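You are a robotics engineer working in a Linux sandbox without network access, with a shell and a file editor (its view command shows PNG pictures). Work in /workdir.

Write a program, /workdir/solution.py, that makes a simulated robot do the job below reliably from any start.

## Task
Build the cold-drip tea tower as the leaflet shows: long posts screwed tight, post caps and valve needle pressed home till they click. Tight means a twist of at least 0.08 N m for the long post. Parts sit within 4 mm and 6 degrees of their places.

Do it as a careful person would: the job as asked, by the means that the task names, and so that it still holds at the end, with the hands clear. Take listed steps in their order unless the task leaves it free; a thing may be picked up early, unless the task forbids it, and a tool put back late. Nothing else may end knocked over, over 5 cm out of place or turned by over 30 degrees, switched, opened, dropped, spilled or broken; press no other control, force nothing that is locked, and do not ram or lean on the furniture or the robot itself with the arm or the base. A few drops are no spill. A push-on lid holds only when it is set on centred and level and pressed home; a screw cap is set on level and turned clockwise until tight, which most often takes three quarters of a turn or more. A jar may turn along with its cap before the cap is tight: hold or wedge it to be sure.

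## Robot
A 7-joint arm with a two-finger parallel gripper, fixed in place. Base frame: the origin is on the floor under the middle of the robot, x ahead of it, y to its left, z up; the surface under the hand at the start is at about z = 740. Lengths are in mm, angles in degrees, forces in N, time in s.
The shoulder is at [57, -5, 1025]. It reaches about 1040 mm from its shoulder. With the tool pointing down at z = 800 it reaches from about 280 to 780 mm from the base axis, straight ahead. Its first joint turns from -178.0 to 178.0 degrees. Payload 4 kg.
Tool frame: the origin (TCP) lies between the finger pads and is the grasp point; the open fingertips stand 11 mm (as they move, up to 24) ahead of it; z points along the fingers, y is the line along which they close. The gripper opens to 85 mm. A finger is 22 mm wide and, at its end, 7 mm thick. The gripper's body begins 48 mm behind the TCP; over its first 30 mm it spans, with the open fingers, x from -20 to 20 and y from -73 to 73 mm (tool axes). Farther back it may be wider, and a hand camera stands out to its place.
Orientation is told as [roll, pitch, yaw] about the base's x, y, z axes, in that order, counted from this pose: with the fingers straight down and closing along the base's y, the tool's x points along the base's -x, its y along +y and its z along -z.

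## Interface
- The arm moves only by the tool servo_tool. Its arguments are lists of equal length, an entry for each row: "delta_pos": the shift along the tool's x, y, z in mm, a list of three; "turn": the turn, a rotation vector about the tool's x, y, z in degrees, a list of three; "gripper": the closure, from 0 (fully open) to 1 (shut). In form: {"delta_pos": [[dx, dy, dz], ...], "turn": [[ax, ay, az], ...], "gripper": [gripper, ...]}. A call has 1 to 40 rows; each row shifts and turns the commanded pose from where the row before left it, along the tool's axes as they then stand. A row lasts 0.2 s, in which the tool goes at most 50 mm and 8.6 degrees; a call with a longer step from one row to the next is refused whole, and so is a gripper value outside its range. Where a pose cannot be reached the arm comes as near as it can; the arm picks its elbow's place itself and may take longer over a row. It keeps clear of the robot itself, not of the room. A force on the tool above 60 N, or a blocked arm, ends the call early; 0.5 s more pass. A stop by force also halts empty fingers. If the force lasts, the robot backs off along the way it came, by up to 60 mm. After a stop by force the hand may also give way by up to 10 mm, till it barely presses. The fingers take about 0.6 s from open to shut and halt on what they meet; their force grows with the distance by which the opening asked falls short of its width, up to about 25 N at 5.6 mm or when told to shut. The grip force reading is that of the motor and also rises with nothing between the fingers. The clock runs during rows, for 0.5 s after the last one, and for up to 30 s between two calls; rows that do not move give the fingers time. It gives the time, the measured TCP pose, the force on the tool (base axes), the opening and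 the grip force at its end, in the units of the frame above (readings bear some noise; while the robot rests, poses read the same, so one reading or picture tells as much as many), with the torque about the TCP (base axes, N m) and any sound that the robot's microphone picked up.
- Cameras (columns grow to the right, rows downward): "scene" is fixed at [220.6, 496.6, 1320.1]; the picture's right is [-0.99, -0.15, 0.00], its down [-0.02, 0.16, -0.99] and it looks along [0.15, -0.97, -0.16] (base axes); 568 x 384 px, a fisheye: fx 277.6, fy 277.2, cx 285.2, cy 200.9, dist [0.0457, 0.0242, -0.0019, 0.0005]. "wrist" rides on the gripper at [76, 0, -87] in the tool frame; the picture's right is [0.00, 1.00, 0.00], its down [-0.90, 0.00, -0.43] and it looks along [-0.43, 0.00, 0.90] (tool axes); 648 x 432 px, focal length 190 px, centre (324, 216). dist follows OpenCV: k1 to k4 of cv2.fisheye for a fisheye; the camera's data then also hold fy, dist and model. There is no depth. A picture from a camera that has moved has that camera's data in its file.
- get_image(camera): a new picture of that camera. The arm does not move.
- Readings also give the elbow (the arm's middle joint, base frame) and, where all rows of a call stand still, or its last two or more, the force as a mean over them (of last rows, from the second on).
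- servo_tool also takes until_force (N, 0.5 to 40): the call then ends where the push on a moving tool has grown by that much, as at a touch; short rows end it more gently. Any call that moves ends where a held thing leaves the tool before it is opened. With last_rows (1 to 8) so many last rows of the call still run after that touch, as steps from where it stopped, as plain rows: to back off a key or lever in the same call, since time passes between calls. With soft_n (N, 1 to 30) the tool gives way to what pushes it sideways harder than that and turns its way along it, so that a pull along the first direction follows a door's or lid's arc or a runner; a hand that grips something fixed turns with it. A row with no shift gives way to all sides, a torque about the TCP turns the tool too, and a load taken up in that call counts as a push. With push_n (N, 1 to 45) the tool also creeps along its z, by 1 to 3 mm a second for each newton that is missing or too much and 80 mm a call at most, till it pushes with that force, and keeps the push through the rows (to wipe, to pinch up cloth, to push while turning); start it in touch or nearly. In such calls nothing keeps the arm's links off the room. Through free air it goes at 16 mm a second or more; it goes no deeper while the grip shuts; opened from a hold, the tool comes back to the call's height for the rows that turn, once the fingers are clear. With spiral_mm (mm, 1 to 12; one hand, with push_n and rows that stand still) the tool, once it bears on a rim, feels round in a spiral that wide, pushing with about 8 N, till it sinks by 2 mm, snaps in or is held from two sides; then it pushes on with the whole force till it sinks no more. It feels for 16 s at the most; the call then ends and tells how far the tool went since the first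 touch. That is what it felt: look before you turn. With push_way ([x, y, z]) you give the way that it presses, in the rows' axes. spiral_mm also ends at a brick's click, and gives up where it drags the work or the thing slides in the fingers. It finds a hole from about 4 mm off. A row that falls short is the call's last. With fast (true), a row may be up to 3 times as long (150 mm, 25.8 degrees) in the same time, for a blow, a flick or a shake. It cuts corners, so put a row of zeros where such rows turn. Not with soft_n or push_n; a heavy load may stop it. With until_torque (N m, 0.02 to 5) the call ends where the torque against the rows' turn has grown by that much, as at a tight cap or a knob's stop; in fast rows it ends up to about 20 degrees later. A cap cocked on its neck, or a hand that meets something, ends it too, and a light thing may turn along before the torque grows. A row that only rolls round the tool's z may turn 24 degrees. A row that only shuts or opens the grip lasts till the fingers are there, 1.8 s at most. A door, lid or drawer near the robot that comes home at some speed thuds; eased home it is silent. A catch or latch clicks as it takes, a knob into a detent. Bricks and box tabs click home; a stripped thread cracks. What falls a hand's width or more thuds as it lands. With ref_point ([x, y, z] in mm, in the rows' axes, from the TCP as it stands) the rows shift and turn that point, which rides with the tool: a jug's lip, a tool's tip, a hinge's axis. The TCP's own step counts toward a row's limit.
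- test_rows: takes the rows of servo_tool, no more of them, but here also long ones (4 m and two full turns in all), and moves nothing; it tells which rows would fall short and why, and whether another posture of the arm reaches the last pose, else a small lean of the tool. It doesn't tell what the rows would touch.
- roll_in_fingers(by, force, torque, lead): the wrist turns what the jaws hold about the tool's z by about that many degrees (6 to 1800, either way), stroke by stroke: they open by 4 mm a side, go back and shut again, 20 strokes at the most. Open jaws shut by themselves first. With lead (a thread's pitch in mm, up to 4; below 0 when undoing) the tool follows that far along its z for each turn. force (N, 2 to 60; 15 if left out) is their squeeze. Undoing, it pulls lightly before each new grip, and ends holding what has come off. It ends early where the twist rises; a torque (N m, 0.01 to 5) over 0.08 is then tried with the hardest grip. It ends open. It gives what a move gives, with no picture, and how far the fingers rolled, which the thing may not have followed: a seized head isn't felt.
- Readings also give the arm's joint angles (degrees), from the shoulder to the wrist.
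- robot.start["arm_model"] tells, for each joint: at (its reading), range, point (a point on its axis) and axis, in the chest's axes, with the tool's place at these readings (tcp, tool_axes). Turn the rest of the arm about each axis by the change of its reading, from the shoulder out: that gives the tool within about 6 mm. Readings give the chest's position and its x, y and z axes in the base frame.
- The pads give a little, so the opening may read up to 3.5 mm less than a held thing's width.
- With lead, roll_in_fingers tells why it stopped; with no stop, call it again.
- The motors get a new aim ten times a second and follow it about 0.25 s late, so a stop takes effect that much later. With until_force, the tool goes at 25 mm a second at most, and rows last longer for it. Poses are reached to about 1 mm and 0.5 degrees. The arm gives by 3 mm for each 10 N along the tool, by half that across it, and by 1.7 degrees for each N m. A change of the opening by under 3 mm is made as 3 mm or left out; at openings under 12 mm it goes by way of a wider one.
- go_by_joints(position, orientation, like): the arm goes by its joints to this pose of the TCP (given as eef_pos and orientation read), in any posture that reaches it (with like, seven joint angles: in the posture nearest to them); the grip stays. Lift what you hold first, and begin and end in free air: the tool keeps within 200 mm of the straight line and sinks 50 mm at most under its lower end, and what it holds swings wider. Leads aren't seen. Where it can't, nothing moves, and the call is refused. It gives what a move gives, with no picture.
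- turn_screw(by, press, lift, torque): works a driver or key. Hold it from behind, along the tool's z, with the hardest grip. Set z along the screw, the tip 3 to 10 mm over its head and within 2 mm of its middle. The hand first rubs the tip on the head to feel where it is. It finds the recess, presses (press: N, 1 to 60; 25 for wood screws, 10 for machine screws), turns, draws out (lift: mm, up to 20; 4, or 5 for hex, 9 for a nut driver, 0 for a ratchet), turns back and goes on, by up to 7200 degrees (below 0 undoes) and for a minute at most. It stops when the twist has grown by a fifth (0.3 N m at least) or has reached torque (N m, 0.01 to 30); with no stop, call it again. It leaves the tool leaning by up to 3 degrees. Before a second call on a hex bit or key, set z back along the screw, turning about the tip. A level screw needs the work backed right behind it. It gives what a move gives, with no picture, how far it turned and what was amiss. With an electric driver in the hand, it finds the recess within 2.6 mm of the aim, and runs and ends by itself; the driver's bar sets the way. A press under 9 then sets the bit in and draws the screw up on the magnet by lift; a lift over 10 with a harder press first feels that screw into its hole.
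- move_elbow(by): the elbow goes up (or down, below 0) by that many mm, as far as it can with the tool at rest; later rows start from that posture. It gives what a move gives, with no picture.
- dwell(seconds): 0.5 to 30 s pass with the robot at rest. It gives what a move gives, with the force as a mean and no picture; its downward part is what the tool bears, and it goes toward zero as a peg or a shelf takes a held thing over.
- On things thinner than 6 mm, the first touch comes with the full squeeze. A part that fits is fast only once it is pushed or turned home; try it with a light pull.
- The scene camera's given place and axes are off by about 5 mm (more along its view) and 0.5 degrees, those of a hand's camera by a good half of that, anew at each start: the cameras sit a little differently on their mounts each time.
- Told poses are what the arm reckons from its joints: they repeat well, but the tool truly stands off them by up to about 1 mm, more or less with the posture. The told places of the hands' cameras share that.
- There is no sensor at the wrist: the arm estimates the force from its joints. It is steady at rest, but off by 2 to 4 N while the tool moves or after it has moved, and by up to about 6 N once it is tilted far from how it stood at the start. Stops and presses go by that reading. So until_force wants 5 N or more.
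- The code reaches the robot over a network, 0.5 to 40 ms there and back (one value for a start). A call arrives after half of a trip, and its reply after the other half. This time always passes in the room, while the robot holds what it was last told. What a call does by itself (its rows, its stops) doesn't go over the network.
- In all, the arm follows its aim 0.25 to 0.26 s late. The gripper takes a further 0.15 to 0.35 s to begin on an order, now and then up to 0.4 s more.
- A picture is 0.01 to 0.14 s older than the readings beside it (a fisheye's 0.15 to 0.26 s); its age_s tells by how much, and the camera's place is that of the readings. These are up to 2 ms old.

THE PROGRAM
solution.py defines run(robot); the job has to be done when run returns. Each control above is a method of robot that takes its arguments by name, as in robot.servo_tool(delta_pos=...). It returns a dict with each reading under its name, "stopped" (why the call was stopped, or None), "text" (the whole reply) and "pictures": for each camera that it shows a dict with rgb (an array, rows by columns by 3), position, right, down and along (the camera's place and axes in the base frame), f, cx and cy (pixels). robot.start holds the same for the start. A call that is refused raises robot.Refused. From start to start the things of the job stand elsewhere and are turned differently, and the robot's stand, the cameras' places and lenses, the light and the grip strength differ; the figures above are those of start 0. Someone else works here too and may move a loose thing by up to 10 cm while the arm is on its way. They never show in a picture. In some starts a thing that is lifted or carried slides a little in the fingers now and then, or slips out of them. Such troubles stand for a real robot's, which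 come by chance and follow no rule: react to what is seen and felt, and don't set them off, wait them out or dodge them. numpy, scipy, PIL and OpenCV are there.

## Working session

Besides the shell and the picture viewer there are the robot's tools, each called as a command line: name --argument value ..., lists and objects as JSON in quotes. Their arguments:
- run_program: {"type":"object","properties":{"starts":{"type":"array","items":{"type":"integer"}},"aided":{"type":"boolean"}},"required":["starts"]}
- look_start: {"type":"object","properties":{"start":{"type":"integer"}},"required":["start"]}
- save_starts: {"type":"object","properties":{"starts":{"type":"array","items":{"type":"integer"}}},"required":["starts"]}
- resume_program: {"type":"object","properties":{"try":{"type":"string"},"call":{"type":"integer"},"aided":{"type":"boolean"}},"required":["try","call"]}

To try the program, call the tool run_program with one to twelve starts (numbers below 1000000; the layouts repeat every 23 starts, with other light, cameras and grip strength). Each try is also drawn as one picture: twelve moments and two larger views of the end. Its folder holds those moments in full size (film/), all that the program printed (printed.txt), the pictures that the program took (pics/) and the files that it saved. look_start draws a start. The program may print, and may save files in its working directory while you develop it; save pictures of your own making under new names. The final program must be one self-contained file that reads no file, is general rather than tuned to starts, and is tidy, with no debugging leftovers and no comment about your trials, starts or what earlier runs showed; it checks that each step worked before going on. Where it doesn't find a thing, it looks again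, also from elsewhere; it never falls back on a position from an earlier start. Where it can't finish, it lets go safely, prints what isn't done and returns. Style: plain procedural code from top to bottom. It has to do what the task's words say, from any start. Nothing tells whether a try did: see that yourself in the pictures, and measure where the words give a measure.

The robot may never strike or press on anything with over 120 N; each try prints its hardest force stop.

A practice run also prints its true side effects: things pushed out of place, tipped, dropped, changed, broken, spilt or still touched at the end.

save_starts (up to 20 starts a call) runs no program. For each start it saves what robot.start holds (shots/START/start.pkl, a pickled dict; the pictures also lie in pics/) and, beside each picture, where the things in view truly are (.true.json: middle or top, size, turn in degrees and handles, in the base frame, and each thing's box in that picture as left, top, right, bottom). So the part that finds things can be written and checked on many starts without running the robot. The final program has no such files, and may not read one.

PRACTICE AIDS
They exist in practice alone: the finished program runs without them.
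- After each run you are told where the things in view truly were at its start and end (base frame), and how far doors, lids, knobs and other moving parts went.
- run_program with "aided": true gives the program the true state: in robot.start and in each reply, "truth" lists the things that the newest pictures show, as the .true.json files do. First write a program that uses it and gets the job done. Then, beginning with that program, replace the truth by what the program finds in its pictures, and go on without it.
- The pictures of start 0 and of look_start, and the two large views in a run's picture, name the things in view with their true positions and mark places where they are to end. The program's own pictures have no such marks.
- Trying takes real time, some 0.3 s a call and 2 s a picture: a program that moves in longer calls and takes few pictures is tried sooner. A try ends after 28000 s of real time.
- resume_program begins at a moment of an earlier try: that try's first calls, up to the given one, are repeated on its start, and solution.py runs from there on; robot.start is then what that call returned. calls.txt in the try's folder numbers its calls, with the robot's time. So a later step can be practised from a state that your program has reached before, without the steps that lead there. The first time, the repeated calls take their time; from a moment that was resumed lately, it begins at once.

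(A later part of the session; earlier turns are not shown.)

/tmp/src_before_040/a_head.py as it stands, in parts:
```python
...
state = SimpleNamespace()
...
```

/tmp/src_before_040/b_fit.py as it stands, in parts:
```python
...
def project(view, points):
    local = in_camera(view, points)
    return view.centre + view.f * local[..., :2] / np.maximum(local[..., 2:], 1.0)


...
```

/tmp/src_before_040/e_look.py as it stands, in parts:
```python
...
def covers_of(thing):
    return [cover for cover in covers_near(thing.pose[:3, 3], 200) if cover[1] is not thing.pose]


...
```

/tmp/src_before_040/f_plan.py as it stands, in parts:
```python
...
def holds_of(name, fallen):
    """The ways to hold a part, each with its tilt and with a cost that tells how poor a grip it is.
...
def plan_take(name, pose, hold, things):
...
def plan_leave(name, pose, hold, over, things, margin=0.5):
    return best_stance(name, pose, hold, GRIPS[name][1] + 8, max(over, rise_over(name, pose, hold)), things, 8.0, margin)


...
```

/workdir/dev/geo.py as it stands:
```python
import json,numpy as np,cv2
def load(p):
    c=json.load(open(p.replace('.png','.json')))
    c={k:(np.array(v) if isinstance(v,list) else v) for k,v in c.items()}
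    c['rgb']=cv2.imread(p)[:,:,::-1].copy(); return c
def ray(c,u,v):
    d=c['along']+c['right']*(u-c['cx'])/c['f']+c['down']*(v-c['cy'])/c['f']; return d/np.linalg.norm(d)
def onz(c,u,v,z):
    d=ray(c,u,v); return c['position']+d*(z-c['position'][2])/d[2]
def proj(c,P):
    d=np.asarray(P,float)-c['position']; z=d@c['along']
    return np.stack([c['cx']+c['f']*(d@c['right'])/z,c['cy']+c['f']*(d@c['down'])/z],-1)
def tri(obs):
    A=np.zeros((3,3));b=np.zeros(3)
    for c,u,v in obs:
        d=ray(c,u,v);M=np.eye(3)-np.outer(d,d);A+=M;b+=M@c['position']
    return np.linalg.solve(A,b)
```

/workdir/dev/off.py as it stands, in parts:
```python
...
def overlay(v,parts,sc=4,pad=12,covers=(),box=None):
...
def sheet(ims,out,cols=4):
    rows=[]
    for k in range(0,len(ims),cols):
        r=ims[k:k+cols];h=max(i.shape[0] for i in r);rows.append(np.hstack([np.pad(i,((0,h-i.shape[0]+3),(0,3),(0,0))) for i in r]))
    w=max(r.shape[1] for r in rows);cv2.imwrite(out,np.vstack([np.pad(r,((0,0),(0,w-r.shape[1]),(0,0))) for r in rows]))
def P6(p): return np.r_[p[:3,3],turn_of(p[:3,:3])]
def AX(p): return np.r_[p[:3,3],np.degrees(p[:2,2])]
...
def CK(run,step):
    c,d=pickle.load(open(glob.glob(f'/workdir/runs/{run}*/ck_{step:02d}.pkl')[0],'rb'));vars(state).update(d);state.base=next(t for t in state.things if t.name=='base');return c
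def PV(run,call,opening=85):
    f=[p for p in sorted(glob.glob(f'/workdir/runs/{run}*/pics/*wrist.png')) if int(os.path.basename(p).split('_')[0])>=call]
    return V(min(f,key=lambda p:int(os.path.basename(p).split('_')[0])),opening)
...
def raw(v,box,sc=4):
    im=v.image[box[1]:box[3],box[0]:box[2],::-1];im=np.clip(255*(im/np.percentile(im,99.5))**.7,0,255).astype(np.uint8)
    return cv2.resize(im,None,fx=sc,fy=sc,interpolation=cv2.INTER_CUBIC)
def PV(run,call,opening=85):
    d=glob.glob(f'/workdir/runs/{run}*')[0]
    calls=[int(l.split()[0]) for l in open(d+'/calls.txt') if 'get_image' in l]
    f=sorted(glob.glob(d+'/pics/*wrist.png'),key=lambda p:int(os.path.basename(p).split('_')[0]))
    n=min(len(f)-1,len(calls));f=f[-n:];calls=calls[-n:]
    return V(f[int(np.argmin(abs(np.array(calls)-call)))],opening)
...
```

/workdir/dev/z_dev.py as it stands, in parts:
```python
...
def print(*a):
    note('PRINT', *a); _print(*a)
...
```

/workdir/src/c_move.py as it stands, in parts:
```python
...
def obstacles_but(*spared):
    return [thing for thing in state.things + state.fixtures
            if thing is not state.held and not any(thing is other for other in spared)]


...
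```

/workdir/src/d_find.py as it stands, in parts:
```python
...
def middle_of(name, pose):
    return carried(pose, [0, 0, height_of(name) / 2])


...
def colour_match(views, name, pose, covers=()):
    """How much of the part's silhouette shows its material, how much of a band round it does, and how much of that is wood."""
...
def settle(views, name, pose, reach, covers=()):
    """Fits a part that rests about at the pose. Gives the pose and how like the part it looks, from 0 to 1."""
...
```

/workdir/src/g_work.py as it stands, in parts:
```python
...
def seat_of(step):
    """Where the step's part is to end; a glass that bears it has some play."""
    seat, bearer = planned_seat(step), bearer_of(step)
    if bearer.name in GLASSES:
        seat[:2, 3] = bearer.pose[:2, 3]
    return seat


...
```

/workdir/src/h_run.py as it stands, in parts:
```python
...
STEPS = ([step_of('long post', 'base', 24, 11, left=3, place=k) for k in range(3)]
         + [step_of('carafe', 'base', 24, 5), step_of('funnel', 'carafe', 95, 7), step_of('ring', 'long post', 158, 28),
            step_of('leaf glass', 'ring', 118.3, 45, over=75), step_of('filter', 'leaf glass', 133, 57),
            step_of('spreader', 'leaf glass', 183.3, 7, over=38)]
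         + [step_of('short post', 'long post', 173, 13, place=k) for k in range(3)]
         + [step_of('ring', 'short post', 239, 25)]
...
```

run_program --starts '[96,98,99,102,104,105]' --aided true

```text
start 96: the program ran to its end; ended at 1237 s after 747 calls; force stops 0; side effects: none; picture: runs/048_start96/film.png
truly, at the start (base frame, mm): tower base middle [488.0, 11.0, 757.0], turned 103.0 degrees; short post middle [497.0, 390.0, 791.0], turned 97.0 degrees; short post middle [597.0, 402.0, 791.0], turned 97.0 degrees; shelf ring middle [399.0, 242.0, 747.0], turned 110.0 degrees; shelf ring middle [601.0, 242.0, 747.0], turned 161.0 degrees; glass carafe middle [554.0, -180.0, 779.0], turned 95.0 degrees; carafe funnel middle [790.0, -275.0, 748.0], turned -2.0 degrees; short leaf glass middle [529.0, -297.0, 767.0], turned -114.0 degrees; tall water glass middle [558.0, -448.0, 787.0], turned -8.0 degrees; stemmed leaf filter middle [323.0, -375.0, 777.0], turned -108.0 degrees; drip spreader middle [447.0, -296.0, 748.0], turned -107.0 degrees; ice grid middle [464.0, -157.0, 773.0], turned -96.0 degrees; wooden lid middle [367.0, -174.0, 748.0], turned 125.0 degrees; long post middle [492.0, 438.0, 827.0], turned 97.0 degrees; post cap middle [317.0, 70.0, 750.0], turned -14.0 degrees; long post middle [542.0, 444.0, 827.0], turned 97.0 degrees
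truly, at the end (base frame, mm): tower base middle [488.0, 11.0, 757.0], turned 103.0 degrees; short post middle [497.0, 390.0, 791.0], turned 97.0 degrees; short post middle [547.0, 396.0, 791.0], turned 97.0 degrees; short post middle [597.0, 402.0, 791.0], turned 97.0 degrees; shelf ring middle [399.0, 242.0, 747.0], turned 110.0 degrees; shelf ring middle [488.0, 11.0, 906.0], turned 102.0 degrees; glass carafe middle [488.0, 11.0, 803.0], turned 127.0 degrees; carafe funnel middle [488.0, 10.0, 843.0], turned 130.0 degrees; short leaf glass middle [489.0, 13.0, 894.0], turned -46.0 degrees; tall water glass middle [558.0, -448.0, 787.0], turned -8.0 degrees; stemmed leaf filter middle [322.0, -374.0, 777.0], turned -102.0 degrees; drip spreader middle [447.0, -296.0, 748.0], turned -107.0 degrees; ice grid middle [464.0, -157.0, 773.0], turned -96.0 degrees; wooden lid middle [367.0, -174.0, 748.0], turned 125.0 degrees; long post middle [424.0, -3.0, 845.0], turned 72.0 degrees; post cap middle [317.0, 70.0, 750.0], turned -14.0 degrees
Trouble: the filter does not go into its seat
Trouble: the filter does not go into its seat
Trouble: the filter does not go into its seat
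Trouble: the filter does not go into its seat
Trouble: the filter does not go into its seat
Trouble: the filter does not go into its seat
Trouble: the filter does not go into its seat
Trouble: the filter does not go into its seat
Stopped: the filter does not go into its seat
Not done: filter, spreader, short post, short post, short post, ring, cap, cap, cap, water glass, needle, ice grid, lid
END done 7 cpu 68 time 1237.3 MB 465

start 98: the program ran to its end; ended at 1081 s after 526 calls; force stops 0; side effects: none; picture: runs/048_start98/film.png
truly, at the start (base frame, mm): tower base middle [464.0, -70.0, 757.0], turned -90.0 degrees; short post middle [505.0, 315.0, 791.0], turned 94.0 degrees; short post middle [555.0, 319.0, 791.0], turned 94.0 degrees; short post middle [605.0, 322.0, 791.0], turned 94.0 degrees; shelf ring middle [350.0, 147.0, 747.0], turned 106.0 degrees; shelf ring middle [526.0, 189.0, 747.0], turned 177.0 degrees; glass carafe middle [612.0, -251.0, 779.0], turned 0.0 degrees; carafe funnel middle [303.0, -108.0, 748.0], turned -12.0 degrees; short leaf glass middle [736.0, -321.0, 776.0], turned 70.0 degrees; tall water glass middle [409.0, -590.0, 787.0], turned -141.0 degrees; stemmed leaf filter middle [331.0, -198.0, 777.0], turned -5.0 degrees; drip spreader middle [532.0, -570.0, 748.0], turned 46.0 degrees; ice grid middle [295.0, -327.0, 773.0], turned 141.0 degrees; wooden lid middle [322.0, -428.0, 748.0], turned -112.0 degrees; long post middle [502.0, 363.0, 827.0], turned 94.0 degrees; post cap middle [592.0, -141.0, 750.0], turned -4.0 degrees
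truly, at the end (base frame, mm): tower base middle [464.0, -70.0, 757.0], turned -90.0 degrees; short post middle [432.0, -12.0, 959.0], turned 64.0 degrees; shelf ring middle [465.0, -70.0, 906.0], turned -90.0 degrees; shelf ring middle [465.0, -70.0, 987.0], turned 150.0 degrees; glass carafe middle [465.0, -70.0, 803.0], turned -35.0 degrees; short leaf glass middle [465.0, -70.0, 894.0], turned 85.0 degrees; tall water glass middle [464.0, -69.0, 1003.0], turned -131.0 degrees; ice grid middle [465.0, -69.0, 1031.0], turned -170.0 degrees; wooden lid middle [464.0, -69.0, 1052.0], turned -62.0 degrees; long post middle [530.0, -70.0, 845.0], turned 44.0 degrees; post cap middle [432.0, -12.0, 1005.0], turned 16.0 degrees; long post middle [431.0, -13.0, 845.0], turned 70.0 degrees; post cap middle [431.0, -127.0, 1005.0], turned 49.0 degrees; long post middle [431.0, -127.0, 845.0], turned 39.0 degrees; post cap middle [531.0, -70.0, 1005.0], turned 61.0 degrees; copper valve needle middle [464.0, -69.0, 1019.0], turned 43.0 degrees
END done 20 cpu 56 time 1081.5 MB 455

start 99: the program ran to its end; ended at 1134 s after 519 calls; force stops 0; side effects: none; picture: runs/048_start99/film.png
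truly, at the start (base frame, mm): tower base middle [451.0, -78.0, 757.0], turned -91.0 degrees; short post middle [525.0, 294.0, 791.0], turned 97.0 degrees; short post middle [574.0, 300.0, 791.0], turned 97.0 degrees; short post middle [624.0, 305.0, 791.0], turned 97.0 degrees; shelf ring middle [349.0, 142.0, 747.0], turned 110.0 degrees; shelf ring middle [541.0, 142.0, 747.0], turned 160.0 degrees; glass carafe middle [659.0, -156.0, 779.0], turned 95.0 degrees; carafe funnel middle [441.0, -521.0, 748.0], turned 5.0 degrees; short leaf glass middle [676.0, -270.0, 776.0], turned -131.0 degrees; tall water glass middle [287.0, -198.0, 787.0], turned 67.0 degrees; stemmed leaf filter middle [385.0, -226.0, 777.0], turned -125.0 degrees; drip spreader middle [511.0, -248.0, 748.0], turned -57.0 degrees; ice grid middle [452.0, -438.0, 773.0], turned 167.0 degrees; wooden lid middle [303.0, -441.0, 748.0], turned 4.0 degrees; long post middle [519.0, 342.0, 827.0], turned 97.0 degrees; post cap middle [383.0, -297.0, 750.0], turned -41.0 degrees
truly, at the end (base frame, mm): tower base middle [451.0, -78.0, 757.0], turned -91.0 degrees; short post middle [517.0, -79.0, 959.0], turned 63.0 degrees; short post middle [417.0, -134.0, 959.0], turned 46.0 degrees; shelf ring middle [451.0, -78.0, 906.0], turned 29.0 degrees; shelf ring middle [451.0, -78.0, 987.0], turned 149.0 degrees; glass carafe middle [451.0, -78.0, 803.0], turned 49.0 degrees; short leaf glass middle [452.0, -78.0, 894.0], turned -118.0 degrees; tall water glass middle [287.0, -198.0, 787.0], turned 67.0 degrees; ice grid middle [452.0, -438.0, 773.0], turned 167.0 degrees; wooden lid middle [303.0, -441.0, 748.0], turned 4.0 degrees; long post middle [417.0, -134.0, 845.0], turned 58.0 degrees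; post cap middle [418.0, -134.0, 1005.0], turned -21.0 degrees; long post middle [517.0, -79.0, 845.0], turned 51.0 degrees; post cap middle [262.0, -335.0, 750.0], turned -89.0 degrees; post cap middle [419.0, -20.0, 1005.0], turned -121.0 degrees; copper valve needle middle [475.0, 288.0, 805.0], turned 96.0 degrees
Trouble: the cap is out of reach
Trouble: the cap is out of reach
Trouble: the cap is out of reach
Trouble: the cap is out of reach
Trouble: the cap is out of reach
Trouble: the cap is out of reach
Trouble: the cap is out of reach
Trouble: the cap is out of reach
Stopped: the cap is out of reach
Not done: cap, water glass, needle, ice grid, lid
END done 15 cpu 137 time 1134.0 MB 446

start 102: the program ran to its end; ended at 1127 s after 559 calls; force stops 0; side effects: none; picture: runs/048_start102/film.png
truly, at the start (base frame, mm): tower base middle [614.0, 30.0, 757.0], turned -90.0 degrees; short post middle [537.0, 400.0, 791.0], turned 98.0 degrees; short post middle [586.0, 408.0, 791.0], turned 98.0 degrees; short post middle [636.0, 415.0, 791.0], turned 98.0 degrees; shelf ring middle [512.0, 245.0, 747.0], turned 114.0 degrees; shelf ring middle [726.0, 235.0, 747.0], turned 175.0 degrees; glass carafe middle [863.0, -92.0, 779.0], turned 36.0 degrees; carafe funnel middle [578.0, -461.0, 748.0], turned -51.0 degrees; short leaf glass middle [466.0, -312.0, 776.0], turned -179.0 degrees; tall water glass middle [835.0, -258.0, 787.0], turned 2.0 degrees; stemmed leaf filter middle [621.0, -134.0, 777.0], turned 1.0 degrees; drip spreader middle [559.0, -275.0, 748.0], turned 95.0 degrees; ice grid middle [492.0, -442.0, 773.0], turned 75.0 degrees; wooden lid middle [458.0, -160.0, 748.0], turned 146.0 degrees; long post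 middle [530.0, 448.0, 827.0], turned 98.0 degrees; post cap middle [781.0, 4.0, 750.0], turned 64.0 degrees
truly, at the end (base frame, mm): tower base middle [614.0, 30.0, 757.0], turned -90.0 degrees; short post middle [581.0, -26.0, 959.0], turned 67.0 degrees; short post middle [582.0, 88.0, 959.0], turned 98.0 degrees; shelf ring middle [614.0, 31.0, 906.0], turned 150.0 degrees; shelf ring middle [614.0, 31.0, 987.0], turned -90.0 degrees; glass carafe middle [614.0, 30.0, 803.0], turned -97.0 degrees; tall water glass middle [614.0, 32.0, 1003.0], turned 26.0 degrees; ice grid middle [614.0, 32.0, 1031.0], turned 179.0 degrees; wooden lid middle [614.0, 32.0, 1052.0], turned 171.0 degrees; long post middle [581.0, -26.0, 845.0], turned 48.0 degrees; post cap middle [680.0, 30.0, 1005.0], turned 34.0 degrees; long post middle [581.0, 88.0, 845.0], turned 98.0 degrees; post cap middle [581.0, -26.0, 1005.0], turned -124.0 degrees; post cap middle [582.0, 88.0, 1005.0], turned 172.0 degrees; copper valve needle middle [614.0, 32.0, 1019.0], turned 55.0 degrees
Trouble: the carafe is not where it was
END done 20 cpu 67 time 1126.9 MB 453

start 104: the program ran to its end; ended at 1202 s after 575 calls; force stops 0; side effects: none; picture: runs/048_start104/film.png
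truly, at the start (base frame, mm): tower base middle [514.0, -70.0, 757.0], turned -90.0 degrees; short post middle [441.0, 323.0, 791.0], turned 81.0 degrees; short post middle [491.0, 315.0, 791.0], turned 81.0 degrees; short post middle [540.0, 306.0, 791.0], turned 81.0 degrees; shelf ring middle [394.0, 166.0, 747.0], turned 109.0 degrees; shelf ring middle [591.0, 142.0, 747.0], turned 160.0 degrees; glass carafe middle [569.0, -255.0, 779.0], turned 171.0 degrees; carafe funnel middle [358.0, -2.0, 748.0], turned -83.0 degrees; short leaf glass middle [754.0, -162.0, 776.0], turned -2.0 degrees; tall water glass middle [590.0, -587.0, 787.0], turned 55.0 degrees; stemmed leaf filter middle [673.0, -128.0, 777.0], turned -32.0 degrees; drip spreader middle [810.0, -473.0, 748.0], turned -80.0 degrees; ice grid middle [416.0, -433.0, 773.0], turned -31.0 degrees; wooden lid middle [394.0, -245.0, 748.0], turned -35.0 degrees; long post middle [449.0, 370.0, 827.0], turned 81.0 degrees; post cap middle [472.0, -510.0, 750.0], turned 45.0 degrees
truly, at the end (base frame, mm): tower base middle [514.0, -70.0, 757.0], turned -90.0 degrees; short post middle [482.0, -13.0, 959.0], turned 65.0 degrees; short post middle [580.0, -70.0, 959.0], turned 40.0 degrees; shelf ring middle [515.0, -70.0, 906.0], turned 30.0 degrees; shelf ring middle [515.0, -70.0, 987.0], turned 150.0 degrees; glass carafe middle [514.0, -69.0, 803.0], turned -165.0 degrees; carafe funnel middle [513.0, -70.0, 843.0], turned -44.0 degrees; short leaf glass middle [514.0, -70.0, 894.0], turned 3.0 degrees; tall water glass middle [590.0, -587.0, 787.0], turned 55.0 degrees; drip spreader middle [514.0, -70.0, 932.0], turned -92.0 degrees; ice grid middle [416.0, -433.0, 773.0], turned -31.0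 degrees; wooden lid middle [394.0, -245.0, 748.0], turned -35.0 degrees; long post middle [481.0, -127.0, 845.0], turned 93.0 degrees; post cap middle [472.0, -510.0, 750.0], turned 45.0 degrees; long post middle [580.0, -70.0, 845.0], turned 33.0 degrees; post cap middle [467.0, -368.0, 750.0], turned 113.0 degrees
Trouble: the long post slipped out of the fingers
Trouble: the spreader slipped out of the fingers
Trouble: the cap is not where it was
Trouble: the cap is not where it was
Trouble: the cap is not where it was
Trouble: the cap is not where it was
Trouble: the cap is not where it was
Trouble: the cap is not where it was
Trouble: the cap is not where it was
Trouble: the cap is not where it was
Stopped: the cap is not where it was
Not done: cap, cap, cap, water glass, needle, ice grid, lid
END done 13 cpu 129 time 1202.3 MB 439

start 105: the program ran to its end; ended at 1103 s after 561 calls; force stops 0; side effects: none; picture: runs/048_start105/film.png
truly, at the start (base frame, mm): tower base middle [500.0, 126.0, 757.0], turned 177.0 degrees; short post middle [450.0, 499.0, 791.0], turned 94.0 degrees; short post middle [500.0, 503.0, 791.0], turned 94.0 degrees; short post middle [550.0, 507.0, 791.0], turned 94.0 degrees; shelf ring middle [367.0, 345.0, 747.0], turned -1.0 degrees; shelf ring middle [559.0, 325.0, 747.0], turned 176.0 degrees; glass carafe middle [497.0, -44.0, 779.0], turned 78.0 degrees; carafe funnel middle [595.0, -26.0, 748.0], turned -157.0 degrees; short leaf glass middle [382.0, -169.0, 776.0], turned -90.0 degrees; tall water glass middle [450.0, -381.0, 787.0], turned -128.0 degrees; stemmed leaf filter middle [291.0, -116.0, 777.0], turned 172.0 degrees; drip spreader middle [303.0, -278.0, 748.0], turned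 -128.0 degrees; ice grid middle [419.0, -268.0, 773.0], turned 101.0 degrees; wooden lid middle [296.0, -8.0, 748.0], turned -26.0 degrees; long post middle [446.0, 547.0, 827.0], turned 94.0 degrees; post cap middle [444.0, -147.0, 750.0], turned 22.0 degrees
truly, at the end (base frame, mm): tower base middle [500.0, 126.0, 757.0], turned 177.0 degrees; short post middle [445.0, 162.0, 959.0], turned 88.0 degrees; shelf ring middle [500.0, 126.0, 987.0], turned 57.0 degrees; shelf ring middle [501.0, 126.0, 906.0], turned 177.0 degrees; glass carafe middle [501.0, 126.0, 803.0], turned 51.0 degrees; tall water glass middle [501.0, 127.0, 1003.0], turned -82.0 degrees; ice grid middle [501.0, 127.0, 1031.0], turned 153.0 degrees; wooden lid middle [500.0, 126.0, 1052.0], turned -9.0 degrees; long post middle [445.0, 162.0, 845.0], turned 62.0 degrees; post cap middle [559.0, 156.0, 1005.0], turned 89.0 degrees; long post middle [559.0, 156.0, 845.0], turned 107.0 degrees; post cap middle [497.0, 60.0, 1005.0], turned 112.0 degrees; long post middle [497.0, 60.0, 845.0], turned 51.0 degrees; post cap middle [445.0, 162.0, 1005.0], turned 90.0 degrees; copper valve needle middle [501.0, 126.0, 1019.0], turned 58.0 degrees
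END done 20 cpu 52 time 1102.5 MB 452
```

```bash
cd /workdir; awk '/STEP 6/,0' runs/048_start96/log.txt | cut -c1-230 | head -75
```

```text
[189] STEP 6 leaf glass
[194]   tower [0.23 0.44 0.   0.1  0.02 0.38] 0.87
[194]   way [ 562.7  -309.36  763.61  -53.88   18.43] merit -21.46 open 77.4 tilt 66.0 terms [-33.36 519.94 786.5   14.48   4.43 -17.14]
[200]   hover [-1.07 -0.06 -0.  ] 0.67
[207]   close [-0.18  0.27 -0.  ] 0.42 off [-0.21 -0.42  0.33 -0.02  0.14  0.17]
[209]   width 57.3
[209]   in hand [ 0.49  0.   -0.78 -0.   -0.    0.  ]
[219]   held [ 0.05  0.04  0.58 -0.07 -0.31  0.  ] 0.39 free [-0.14  0.13  2.61 -0.09  0.39  0.  ] 0.49
[219]     SLID
[223]     at 48 [ 0.17  0.13 -0.38  0.08 -0.24  0.04]
[226]     short 0.89 [ 0.97 -0.74] [-1.9, -0.2, 3.0] [0.45, 0.19, 0.61]
[227]   centred [-0.97  0.74 -0.  ] [-0.45 -0.06] [-1.5, -1.9, 3.7]
[231]   tower [-0.03  0.25 -0.27  0.16  0.04 -0.06] 0.77
[231]   seated [-0.85 -0.88] 0.49 off seat [-0.37 -1.07]
[231] STEP 7 filter
[231]   way [ 322.81 -376.07  740.      0.     -0.  ] merit 19.96 open 26 tilt 0.0 terms [-55.05 458.8  824.     0.05  -0.     0.  ]
[238]   hover [0.5  0.39 0.  ] 0.79
[241]   close [-0.24 -0.25 -0.  ] 0.94 off [-0.13  0.21 -0.52 -0.26  0.13 -0.14]
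[242]   width 8.1
[242]   in hand [ 0.48  0.   -0.4  -0.    0.1  -0.  ]
[246]   held [-0.38  0.22 -0.46 -0.13  0.04  0.  ] 0.71 free [ 0.72  0.18 -2.19 -0.19 -0.03  0.  ] 0.79
[246]   tower [-0.25 -1.03  0.54  0.02 -0.08 -0.22] 0.66
[246]   bearer [ 0.23 -0.19] 0.41
[249]     at 60 [ 0.33  0.71 -0.23  0.16  0.17  0.08]
[250]     short 57.37 [0.63 0.48] [-0.5, 1.9, 0.3] [-0.38, -0.04, 0.02]
[253]   held [-0.03 -0.09 -0.1  -0.07  0.02  0.  ] 0.77 free [ 0.44 -0.14 -0.78 -0.11 -0.02 -0.  ] 0.76
[253]   tower [ 0.34  0.39  0.75  0.06 -0.07 -0.07] 0.66
[253]   bearer [-0.01 -0.36] 0.42
[256]     at 60 [ 0.39  0.28 -0.53  0.   -0.05  0.25]
[257]     short 57.57 [0.09 0.38] [-3.1, 1.3, 1.1] [-0.05, -0.48, 0.04]
[260]   held [ 0.03 -0.05 -0.08 -0.06 -0.04  0.  ] 0.74 free [ 0.47 -0.07 -0.69 -0.09 -0.13 -0.  ] 0.76
[260]   tower [ 0.04 -0.05  0.67  0.06 -0.06  0.05] 0.66
[260]   bearer [ 0.12 -0.15] 0.47
[263]     at 60 [ 0.41 -0.19  0.55 -0.06 -0.02  0.1 ]
[264]     short 57.55 [0.11 0.31] [-1.8, 1.4, 0.3] [-0.01, -0.28, 0.07]
[267]   held [ 0.09 -0.04 -0.05  0.   -0.03 -0.  ] 0.73 free [ 0.81 -0.03 -0.99  0.   -0.15 -0.  ] 0.74
[267]   tower [-0.08 -0.18  0.61  0.03 -0.1  -0.02] 0.65
[267]   bearer [-0.03 -0.17] 0.36
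[270]     at 60 [ 0.17  0.03  0.5  -0.05  0.01  0.12]
[271]     short 57.6 [ 0.17 -0.07] [-1.8, 1.5, -0.1] [-0.04, -0.18, -0.07]
[274]   held [ 0.04 -0.06 -0.11 -0.02 -0.01 -0.  ] 0.73 free [ 0.89 -0.1  -1.23 -0.01 -0.15 -0.  ] 0.77
[274]   tower [ 0.2   0.17  0.65  0.06 -0.07 -0.07] 0.68
[274]   bearer [-0.07  0.1 ] 0.45
[277]     at 60 [-0.38  0.44  0.01 -0.07  0.03  0.3 ]
[278]     short 57.51 [-0.28  0.54] [-1.6, 2.8, 3.0] [-0.23, -0.15, 0.16]
[281]   held [-0.02  0.01 -0.11 -0.08 -0.13  0.  ] 0.76 free [ 0.6   0.01 -0.89 -0.11 -0.32 -0.  ] 0.74
[281]   tower [-0.15 -0.05  0.53  0.04 -0.07  0.02] 0.68
[281]   bearer [0.27 0.16] 0.45
[284]     at 60 [ 0.05  0.03  0.62 -0.16  0.15 -0.22]
[285]     short 57.72 [0.41 0.24] [-1.1, 2.3, 3.7] [-0.11, -0.1, -0.04]
[287] PRINT Trouble: the filter does not go into its seat
[288]   held [ 0.09 -0.11 -0.06 -0.04 -0.07 -0.  ] 0.69 free [ 0.86 -0.15 -1.06 -0.06 -0.23 -0.  ] 0.76
[288]     SLID
[290]   held [-0.18 -0.06  0.29  0.04 -0.24  0.  ] 0.84 free [-1.3  -0.13 -0.26 -0.01  1.1  -0.  ] 0.84
[294]     at 6.0 [ 0.66  0.44 -0.59 -0.01 -0.29 -0.19]
[296]     short 1.4 [0.94 0.06] [-0.9, 1.1, 0.5] [-0.02, -0.06, -0.04]
[299]   way [ 324.01 -375.88  740.      0.     -0.  ] merit 19.97 open 26 tilt 0.0 terms [-54.92 459.33 824.    -0.08  -0.     0.  ]
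[302]   hover [-0.48  0.47  0.  ] 0.82
[305]   close [-0.19  0.31  0.  ] 0.96 off [-0.02  0.01 -0.11 -0.3   0.21  0.22]
[306]   width 8.1
[306]   in hand [ 0.21  0.   -0.2  -0.    0.2   0.  ]
[310]   held [-0.29  0.1  -0.31 -0.1   0.01  0.  ] 0.72 free [ 0.45  0.06 -1.45 -0.14 -0.06  0.  ] 0.73
[310]   tower [ 0.07 -0.17  0.47  0.01 -0.09  0.  ] 0.66
[310]   bearer [0.02 0.11] 0.38
[313]     at 60 [ 0.02 -0.12  0.31  0.2   0.   -0.03]
[314]     short 57.31 [0.12 0.28] [-3.3, 3.1, 1.8] [-0.25, -0.36, -0.02]
[317]   held [-0.04 -0.1  -0.05 -0.03 -0.01  0.  ] 0.76 free [ 0.37 -0.12 -0.61 -0.05 -0.05 -0.  ] 0.75
[317]   tower [-0.16  0.13  0.42  0.07 -0.09  0.06] 0.66
[317]   bearer [-0.03 -0.15] 0.38
[320]     at 60 [ 0.44  0.08 -0.64 -0.24  0.09  0.21]
[321]     short 57.26 [-0.26 -0.12] [-0.9, 3.5, 2.3] [-0.43, -0.03, 0.08]
[324]   held [ 0.06 -0.03 -0.06 -0.04  0.03  0.  ] 0.71 free [ 0.42 -0.04 -0.57 -0.05 -0.02  0.  ] 0.7
[324]   tower [ 0.02  0.04  0.45  0.   -0.11 -0.02] 0.66
[324]   bearer [ 0.15 -0.16] 0.4
[327]     at 60 [-0.1   0.11  1.13 -0.08  0.17  0.13]
```

```bash
cd /workdir; sed -n 69,98p dev/off.py; python - <<'E'
import pickle
T=pickle.load(open('/workdir/runs/048_start96/truth.pkl','rb'))
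last=None
for c,t in T:
    if 215<c<330:
        g=[(x['name'],x['centre'],x['tilt'],x.get('size')) for x in t if x['name'] in('short leaf glass',)]
        if g!=last: print(c,g); last=g
E
```

```text
def CK(run,step):
    c,d=pickle.load(open(glob.glob(f'/workdir/runs/{run}*/ck_{step:02d}.pkl')[0],'rb'));vars(state).update(d);state.base=next(t for t in state.things if t.name=='base');return c
def PV(run,call,opening=85):
    f=[p for p in sorted(glob.glob(f'/workdir/runs/{run}*/pics/*wrist.png')) if int(os.path.basename(p).split('_')[0])>=call]
    return V(min(f,key=lambda p:int(os.path.basename(p).split('_')[0])),opening)
def TR(run,call,name=None):
    T=pickle.load(open(glob.glob(f'/workdir/runs/{run}*/truth.pkl')[0],'rb'));t=min(T,key=lambda a:abs(a[0]-call))[1]
    return [(x['name'],x['centre'],x['tilt'],x['yaw'],x['foot_top_z']) for x in t if name is None or name in x['name']]
def raw(v,box,sc=4):
    im=v.image[box[1]:box[3],box[0]:box[2],::-1];im=np.clip(255*(im/np.percentile(im,99.5))**.7,0,255).astype(np.uint8)
    return cv2.resize(im,None,fx=sc,fy=sc,interpolation=cv2.INTER_CUBIC)
def PV(run,call,opening=85):
    d=glob.glob(f'/workdir/runs/{run}*')[0]
    calls=[int(l.split()[0]) for l in open(d+'/calls.txt') if 'get_image' in l]
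    f=sorted(glob.glob(d+'/pics/*wrist.png'),key=lambda p:int(os.path.basename(p).split('_')[0]))
    n=min(len(f)-1,len(calls));f=f[-n:];calls=calls[-n:]
    return V(f[int(np.argmin(abs(np.array(calls)-call)))],opening)
import re
def calls(run,step):
    f=glob.glob(f'/workdir/runs/{run}*')[0];t=open(f+'/log.txt' if os.path.exists(f+'/log.txt') else f+'/printed.txt').read()
    t=t.split(f'STEP {step} ')[1].split('STEP')[0];out={}
    for c,k in re.findall(r'\[(\d+)\] +(\w+)',t): out.setdefault(k,[]).append(int(c))
    w=re.findall(r'way \[([^\]]*)\].*open ([\d.]+) tilt ([\d.]+)',t)[-1]
    return out,np.array(w[0].split(),float),float(w[1]),float(w[2])
def PV(run,call,opening=85):
    d=glob.glob(f'/workdir/runs/{run}*')[0]
    calls=[int(l.split()[0]) for l in open(d+'/calls.txt') if 'get_image' in l]
    f=sorted([p for p in glob.glob(d+'/pics/*.png') if not os.path.basename(p).startswith('000')],key=lambda p:int(os.path.basename(p).split('_')[0]))
    n=min(len(f),len(calls));f=f[-n:];calls=calls[-n:]
    return V(f[int(np.argmin(abs(np.array(calls)-call)))],opening)
216 [('short leaf glass', [513.0, -31.0, 997.0], 19, [59.0, 59.0, 72.0])]
217 [('short leaf glass', [488.0, 10.0, 1008.0], 0, [59.0, 59.0, 72.0])]
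218 [('short leaf glass', [489.0, 10.0, 968.0], 1, [59.0, 59.0, 72.0])]
220 [('short leaf glass', [488.0, 13.0, 969.0], 0, [59.0, 59.0, 72.0])]
221 [('short leaf glass', [489.0, 13.0, 950.0], 0, [59.0, 59.0, 72.0])]
222 [('short leaf glass', [489.0, 13.0, 946.0], 0, [59.0, 59.0, 72.0])]
223 [('short leaf glass', [489.0, 13.0, 941.0], 1, [59.0, 59.0, 72.0])]
224 [('short leaf glass', [489.0, 12.0, 934.0], 1, [59.0, 59.0, 72.0])]
225 [('short leaf glass', [489.0, 12.0, 898.0], 1, [59.0, 59.0, 72.0])]
226 [('short leaf glass', [489.0, 12.0, 894.0], 1, [59.0, 59.0, 72.0])]
227 [('short leaf glass', [489.0, 13.0, 894.0], 1, [59.0, 59.0, 72.0])]
228 [('short leaf glass', [489.0, 13.0, 894.0], 0, [59.0, 59.0, 72.0])]
250 [('short leaf glass', [488.0, 13.0, 894.0], 0, [59.0, 59.0, 72.0])]
251 [('short leaf glass', [489.0, 13.0, 894.0], 0, [59.0, 59.0, 72.0])]
```

```bash
cd /workdir; cat > dev/q.py <<'E'
exec(open('/workdir/dev/off.py').read())
CK('048_start96',7)
g=[t for t in state.things if t.name=='leaf glass'][0]; r=[t for t in state.things if t.name=='ring' and t.built][0]
print(AX(g.pose),AX(r.pose),AX(state.base.pose),state.mount)
ims=[]
for c,o in ((219,57),(231,67),(246,8),(281,8)):
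    v=PV('048_start96',c,o)
    px=project(v,middle_of('leaf glass',g.pose)+[0,0,20]).astype(int)
    b=(px[0]-75,max(px[1]-75,0),px[0]+75,min(px[1]+65,432))
    ims+= [raw(v,b,3), overlay(v,[('leaf glass',g.pose)],3,box=b)]
sheet(ims,'/workdir/v/a.png',4)
E
python dev/q.py
```

```text
[488.09  10.57 858.3   -0.    -0.  ] [488.47  11.64 898.     0.     0.  ] [488.47  11.64 740.     0.     0.  ] [ 0.17  2.31 -4.86 -0.27 -0.14  0.36 -0.32]
```

View /workdir/v/a.png

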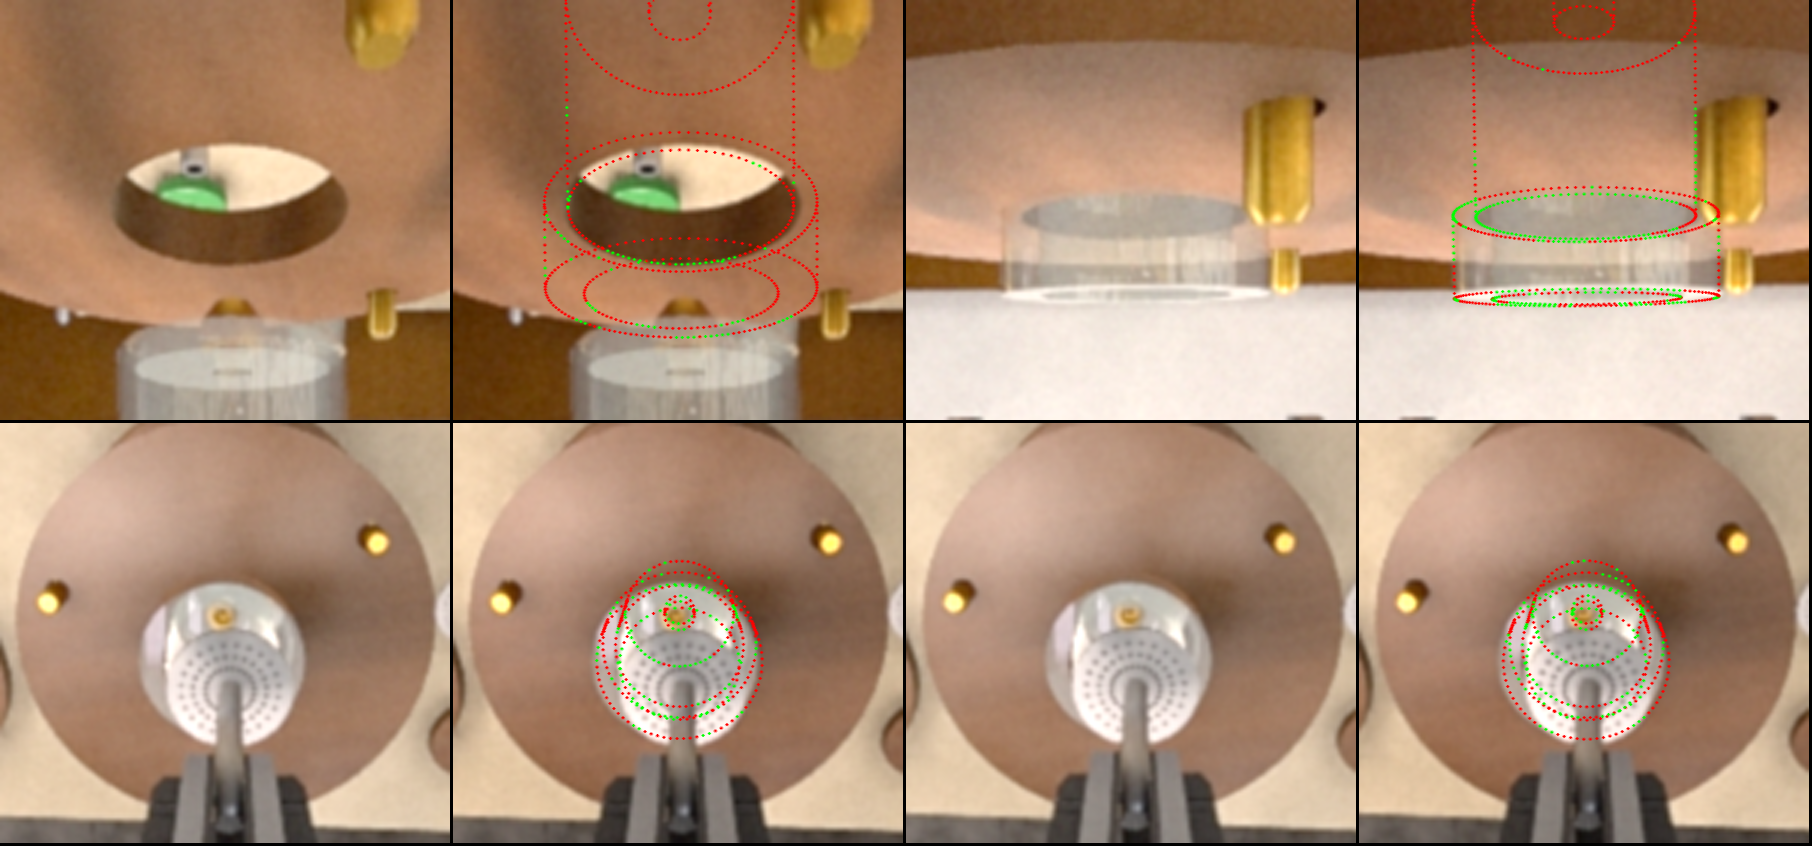

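```bash
cd /workdir; head -8 runs/048_start99/log.txt | cut -c1-250; awk '/STEP 15/,0' runs/048_start99/log.txt | cut -c1-230 | head -12; grep -c . runs/048_start99/log.txt; grep ASIDE runs/048_start99/log.txt; echo; head -5 runs/048_start104/log.txt | cut -c1-250;  awk '/STEP 13/,0' runs/048_start104/log.txt | cut -c1-230 | head -24
```

```text
[41] mount [-0.    0.05  5.03  0.04  0.04 -0.16 -0.23]
[41] mount [ 0.71 -0.23  5.21  0.12  0.02 -0.18 -0.54] 0.24 area (np.float64(220.0), np.float64(934.0), np.float64(-682.0), 700) base [451.63 -77.2  740.    -0.     0.    29.09]
[41] parts [('short post', 0.58)] {}
[41] STEP 0 long post
[41]   way [618.19 354.51 746.     0.     0.  ] merit 19.56 open 34 tilt 0.0 terms [ 32.42 661.25 870.   -17.42  -0.     0.  ]
[44]   hover [ 0.13 -0.32 -0.  ] 0.74
[47]   close [-0.27 -0.07 -0.  ] 0.78 off [ 0.14 -0.15  0.09  0.33 -0.16  0.01]
[48]   width 15.5
[405] STEP 15 cap
[405] PRINT Trouble: the cap is out of reach
[422]   guess cap [ 263. -335.  750.] 0 0.97
[422] found again [('cap', array([ 263., -335.,  750.]), 0, -156, 0.78)]
[422] PRINT Trouble: the cap is out of reach
[438]   guess cap [ 263. -335.  750.] 0 0.99
[438] found again [('cap', array([ 264., -335.,  750.]), 0, 55, 0.82)]
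[438] PRINT Trouble: the cap is out of reach
[454]   guess cap [ 263. -335.  750.] 0 1.0
[454] found again [('cap', array([ 264., -335.,  750.]), 0, 68, 0.91)]
[454] PRINT Trouble: the cap is out of reach
[470]   guess cap [ 264. -335.  750.] 0 0.97
246

[41] mount [-0.    0.03 -1.58 -0.06  0.32  0.03  0.36]
[41] mount [ 0.79  0.21 -0.64 -0.09  0.31 -0.01 -0.21] 0.24 area (np.float64(274.0), np.float64(982.0), np.float64(-676.0), 700) base [513.71 -69.59 740.    -0.     0.    29.9 ]
[41] parts [] {}
[41] STEP 0 long post
[41]   way [547.86 353.68 746.     0.     0.  ] merit 19.13 open 34 tilt 0.0 terms [ 35.94 602.58 870.   -25.94  -0.     0.  ]
[430] STEP 13 cap
[430]   way [ 466.32 -368.16  740.      0.      0.  ] merit 19.18 open 37 tilt 0.0 terms [-42.18 548.3  767.5  -32.82  -0.    -0.  ]
[433]   faint cap 0.23
[433] gone ['cap'] 0.91
[433] PRINT Trouble: the cap is not where it was
[450]   guess cap [ 513. -430.  750.] 0 0.88
[450] found again [('cap', array([ 513., -430.,  750.]), 0, 72, 0.76)]
[450]   way [ 466.32 -368.16  740.      0.      0.  ] merit 19.18 open 37 tilt 0.0 terms [-42.18 548.3  767.5  -32.82  -0.    -0.  ]
[453]   faint cap 0.38
[453]   faint cap 0.22
[453] gone ['cap'] 0.74
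[453] PRINT Trouble: the cap is not where it was
[470]   guess cap [ 513. -430.  750.] 0 0.92
[470] found again [('cap', array([ 513., -430.,  750.]), 0, 47, 0.77)]
[470]   way [ 466.32 -368.16  740.      0.      0.  ] merit 19.18 open 37 tilt 0.0 terms [-42.18 548.3  767.5  -32.82  -0.    -0.  ]
[473]   faint cap 0.45
[473]   faint cap 0.22
[473] gone ['cap'] 0.77
[473] PRINT Trouble: the cap is not where it was
[490]   guess cap [ 513. -430.  750.] 0 0.94
[490] found again [('cap', array([ 513., -431.,  750.]), 0, -118, 0.65)]
[490]   way [ 466.32 -368.16  740.      0.      0.  ] merit 19.18 open 37 tilt 0.0 terms [-42.18 548.3  767.5  -32.82  -0.    -0.  ]
[493]   faint cap 0.23
[493] gone ['cap'] 0.84
```

```bash
cd /workdir; cat > dev/q.py <<'E'
exec(open('/workdir/dev/off.py').read())
CK('048_start99',15)
for t in state.things:
    if not t.built: print(t.name,AX(t.pose))
for f in state.fixtures: print(f.name,P6(f.pose),f.half_size)
cap=[t for t in state.things if t.name=='cap' and not t.built][0]
step=STEPS[15]
for hold,tilt,c in holds_of('cap',False):
    w=plan_take('cap',cap.pose,hold,obstacles_but(cap)); print(tilt,w.merit,plan_leave('cap',seat_of(step),hold,step.over,obstacles_but(cap)))
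CK('048_start104',13)
caps=[t for t in state.things if t.name=='cap']
ims=[]
v=PV('048_start104',433,37)
for g in caps:
    print(AX(g.pose))
    px=project(v,middle_of('cap',g.pose)).astype(int)
    b=(px[0]-40,max(px[1]-40,0),px[0]+40,min(px[1]+40,432))
    ims+= [raw(v,b,5), overlay(v,[('cap',g.pose)],5,box=b)]
    print(settle([v],'cap',g.pose,3,covers_of(g))[1],colour_match([v],'cap',g.pose,covers_of(g)))
sheet(ims,'/workdir/v/a.png',4)
E
python dev/q.py
```

```text
cap [ 263.57 -335.04  740.      0.      0.  ]
lid [ 304.7  -441.51  740.      0.     -0.  ]
needle [474.95 289.06 746.     0.    -0.  ]
ice grid [ 453.25 -437.5   740.     -0.      0.  ]
water glass [ 287.78 -198.18  740.     -0.      0.  ]
table [600.   0. 690.   0.   0.   0.] [2000. 2000.   50.]
wall [  600. -1187.  1000.     0.     0.     0.] [2000.  500. 1000.]
wall [1439.    0. 1000.    0.    0.    0.] [ 500. 2000. 1000.]
leaflet [811.46 -76.   844.23   0.    30.     0.  ] [ 60.  23. 160.]
leaflet [808.46 -31.   844.23   0.    30.     0.  ] [ 60.  23. 160.]
leaflet [808.46  14.   844.23   0.    30.     0.  ] [ 60.  23. 160.]
leaflet [805.46  59.   844.23   0.    30.     0.  ] [ 60.  23. 160.]
leaflet [805.46 104.   844.23   0.    30.     0.  ] [ 60.  23. 160.]
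leaflet [805.46 149.   844.23   0.    30.     0.  ] [ 60.  23. 160.]
leaflet [802.46 194.   844.23   0.    30.     0.  ] [ 60.  23. 160.]
leaflet [802.46 239.   844.23   0.    30.     0.  ] [ 60.  23. 160.]
leaflet [802.46 284.   844.23   0.    30.     0.  ] [ 60.  23. 160.]
leaflet [802.46 329.   844.23   0.    30.     0.  ] [ 60.  23. 160.]
leaflet [859.46 374.   844.23   0.    30.     0.  ] [ 60.  23. 160.]
leaflet [922.46 419.   844.23   0.    30.     0.  ] [ 60.  23. 160.]
leaflet [847.46 464.   844.23   0.    30.     0.  ] [ 60.  23. 160.]
leaflet [847.46 509.   844.23   0.    30.     0.  ] [ 60.  23. 160.]
leaflet [847.46 554.   844.23   0.    30.     0.  ] [ 60.  23. 160.]
leaflet [847.46 599.   844.23   0.    30.     0.  ] [ 60.  23. 160.]
leaflet [847.46 644.   844.23   0.    30.     0.  ] [ 60.  23. 160.]
leaflet [844.46 689.   844.23   0.    30.     0.  ] [ 60.  23. 160.]
leaflet [844.46 734.   844.23   0.    30.     0.  ] [ 60.  23. 160.]
leaflet [844.46 779.   844.23   0.    30.     0.  ] [ 60.  23. 160.]
leaflet [844.46 824.   844.23   0.    30.     0.  ] [ 60.  23. 160.]
leaflet [844.46 869.   844.23   0.    30.     0.  ] [ 60.  23. 160.]
leaflet [844.46 914.   844.23   0.    30.     0.  ] [ 60.  23. 160.]
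other [ 235.  -347.5  780.     0.     0.    90. ] [322.5  15.   40. ]
other [425.94 578.17 780.     0.     0.    87.61] [ 71.94 165.79  40.  ]
other [546.39 324.76 755.     0.     0.     8.47] [104.2  51.9  15. ]
other [ 554.5 -403.   755.     0.     0.    90. ] [87.  37.5 15. ]
0 -inf (np.float64(19.984339344849502), np.int64(320))
10 -inf (np.float64(19.980765548259452), np.int64(320))
10 -inf (np.float64(19.9862733137013), np.int64(320))
20 -inf (np.float64(19.974074062225867), np.int64(320))
20 -inf (np.float64(19.301086133327665), np.int64(355))
32 -inf (np.float64(18.533881385647213), np.int64(345))
32 -inf (np.float64(18.818935536595504), np.int64(25))
45 -inf (np.float64(17.378228464770274), np.int64(355))
45 -inf (np.float64(18.7689157259022), np.int64(245))
56 -inf (np.float64(16.752320556575878), np.int64(20))
56 -inf (np.float64(18.804046616713116), np.int64(45))
[ 466.32 -368.16  740.      0.      0.  ]
0.9053887289181407 [0.95 0.12 0.  ]
[ 513.64 -430.45  740.      0.      0.  ]
0.2252128168340506 [0.96 0.97 0.  ]
[ 472.05 -510.26  740.     -0.      0.  ]
0.6246927479125621 [0.98 0.48 0.  ]
```

```bash
cd /workdir; cat > dev/q2.py <<'E'
exec(open('/workdir/dev/off.py').read())
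import collections
for d in sorted(glob.glob('/workdir/runs/0[34]*/ck_00.pkl')):
    c,s=pickle.load(open(d,'rb'))
    o=[f for f in s['fixtures'] if f.name=='other' and f.half_size[2]>20]
    print(d.split('/')[-2],np.array(s['area'][:3]),[(P6(f.pose)[[0,1,5]].round().tolist(),(2*f.half_size[:2]).round().tolist()) for f in o])
names=collections.Counter()
for f in glob.glob('/workdir/runs/0[34]*/truth.pkl'):
    for c,t in pickle.load(open(f,'rb'))[:30]:
        names.update(x['name'] for x in t)
print(names)
E
python dev/q2.py; ls runs/048_start99/pics | head -30 | tr '\n' ' '
```

```text
031_start51 [ 376. 1018. -634.] [([591.0, 624.0, 88.0], [141.0, 318.0])]
031_start53 [ 226.  928. -682.] [([435.0, 576.0, 88.0], [148.0, 319.0])]
031_start54 [ 220.  934. -532.] [([226.0, -469.0, 90.0], [102.0, 12.0]), ([430.0, 672.0, 90.0], [51.0, 330.0])]
031_start61 [ 274.  982. -628.] [([487.0, 628.0, 87.0], [145.0, 319.0])]
031_start62 [ 322. 1018. -634.] [([538.0, 623.0, 87.0], [142.0, 319.0])]
032_start51 [ 376. 1018. -634.] [([591.0, 627.0, 88.0], [146.0, 318.0])]
032_start54 [ 220.  934. -532.] [([226.0, -480.0, 90.0], [81.0, 12.0]), ([430.0, 672.0, 90.0], [51.0, 330.0])]
032_start63 [ 274.  988. -490.] [([282.0, -288.0, 90.0], [111.0, 15.0])]
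032_start64 [ 328. 1018. -676.] [([539.0, 568.0, 88.0], [131.0, 315.0])]
033_start69 [ 280.  982. -628.] [([484.0, 628.0, 88.0], [144.0, 316.0])]
033_start71 [ 226.  934. -682.] [([435.0, 575.0, 88.0], [144.0, 313.0]), ([362.0, 690.0, 90.0], [15.0, 117.0])]
033_start74 [ 376. 1018. -634.] [([590.0, 621.0, 88.0], [141.0, 315.0])]
033_start87 [ 328. 1018. -682.] [([538.0, 569.0, 88.0], [135.0, 315.0])]
034_start73 [ 274.  988. -586.] [([482.0, 653.0, 87.0], [100.0, 338.0])]
034_start74 [ 376. 1018. -634.] [([590.0, 621.0, 88.0], [141.0, 315.0])]
034_start75 [ 220.  934. -676.] [([435.0, 578.0, 88.0], [142.0, 312.0])]
034_start76 [ 226.  934. -676.] [([435.0, 569.0, 88.0], [138.0, 319.0]), ([349.0, 689.0, 90.0], [18.0, 144.0])]
035_start79 [ 376. 1018. -586.] [([590.0, 652.0, 87.0], [101.0, 318.0])]
035_start81 [ 274.  982. -682.] [([486.0, 565.0, 88.0], [131.0, 312.0]), ([380.0, 690.0, 90.0], [15.0, 87.0])]
035_start82 [ 220.  928. -478.] [([228.0, -390.0, 90.0], [153.0, 15.0]), ([226.0, -211.0, 90.0], [90.0, 12.0])]
035_start84 [ 274.  982. -628.] [([487.0, 626.0, 87.0], [141.0, 319.0])]
039_start65 [ 226.  934. -484.] []
039_start66 [ 226.  934. -478.] []
039_start67 [ 226.  934. -580.] [([426.0, 654.0, 87.0], [97.0, 335.0])]
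039_start68 [ 280.  982. -676.] [([485.0, 567.0, 87.0], [134.0, 316.0]), ([373.0, 690.0, 90.0], [15.0, 84.0])]
039_start71 [ 226.  934. -682.] [([433.0, 576.0, 88.0], [142.0, 315.0]), ([364.0, 690.0, 90.0], [15.0, 102.0])]
039_start74 [ 376. 1018. -634.] [([590.0, 621.0, 88.0], [141.0, 316.0])]
048_start102 [ 376. 1024. -580.] [([594.0, 653.0, 87.0], [101.0, 327.0])]
048_start104 [ 274.  982. -676.] [([484.0, 569.0, 88.0], [135.0, 316.0])]
048_start105 [ 226.  928. -484.] []
048_start96 [ 280.  982. -574.] [([481.0, 653.0, 87.0], [100.0, 332.0])]
048_start98 [ 226.  934. -682.] [([435.0, 579.0, 88.0], [148.0, 312.0])]
048_start99 [ 220.  934. -682.] [([235.0, -348.0, 90.0], [645.0, 30.0]), ([426.0, 578.0, 88.0], [144.0, 332.0])]
Counter({'short post': 3862, 'shelf ring': 2612, 'long post': 1564, 'tower base': 1306, 'glass carafe': 1306, 'carafe funnel': 1306, 'short leaf glass': 1306, 'drip spreader': 1306, 'wooden lid': 1306, 'ice grid': 1300, 'tall water glass': 1282, 'stemmed leaf filter': 1276, 'post cap': 1164})
000_scene.json 000_scene.png 000_wrist.json 000_wrist.png 006_wrist.json 006_wrist.png 008_wrist.json 008_wrist.png 011_wrist.json 011_wrist.png 013_wrist.json 013_wrist.png 015_wrist.json 015_wrist.png 018_wrist.json 018_wrist.png 020_wrist.json 020_wrist.png 022_wrist.json 022_wrist.png 025_wrist.json 025_wrist.png 027_wrist.json 027_wrist.png 029_wrist.json 029_wrist.png 032_wrist.json 032_wrist.png 034_wrist.json 034_wrist.png 
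```

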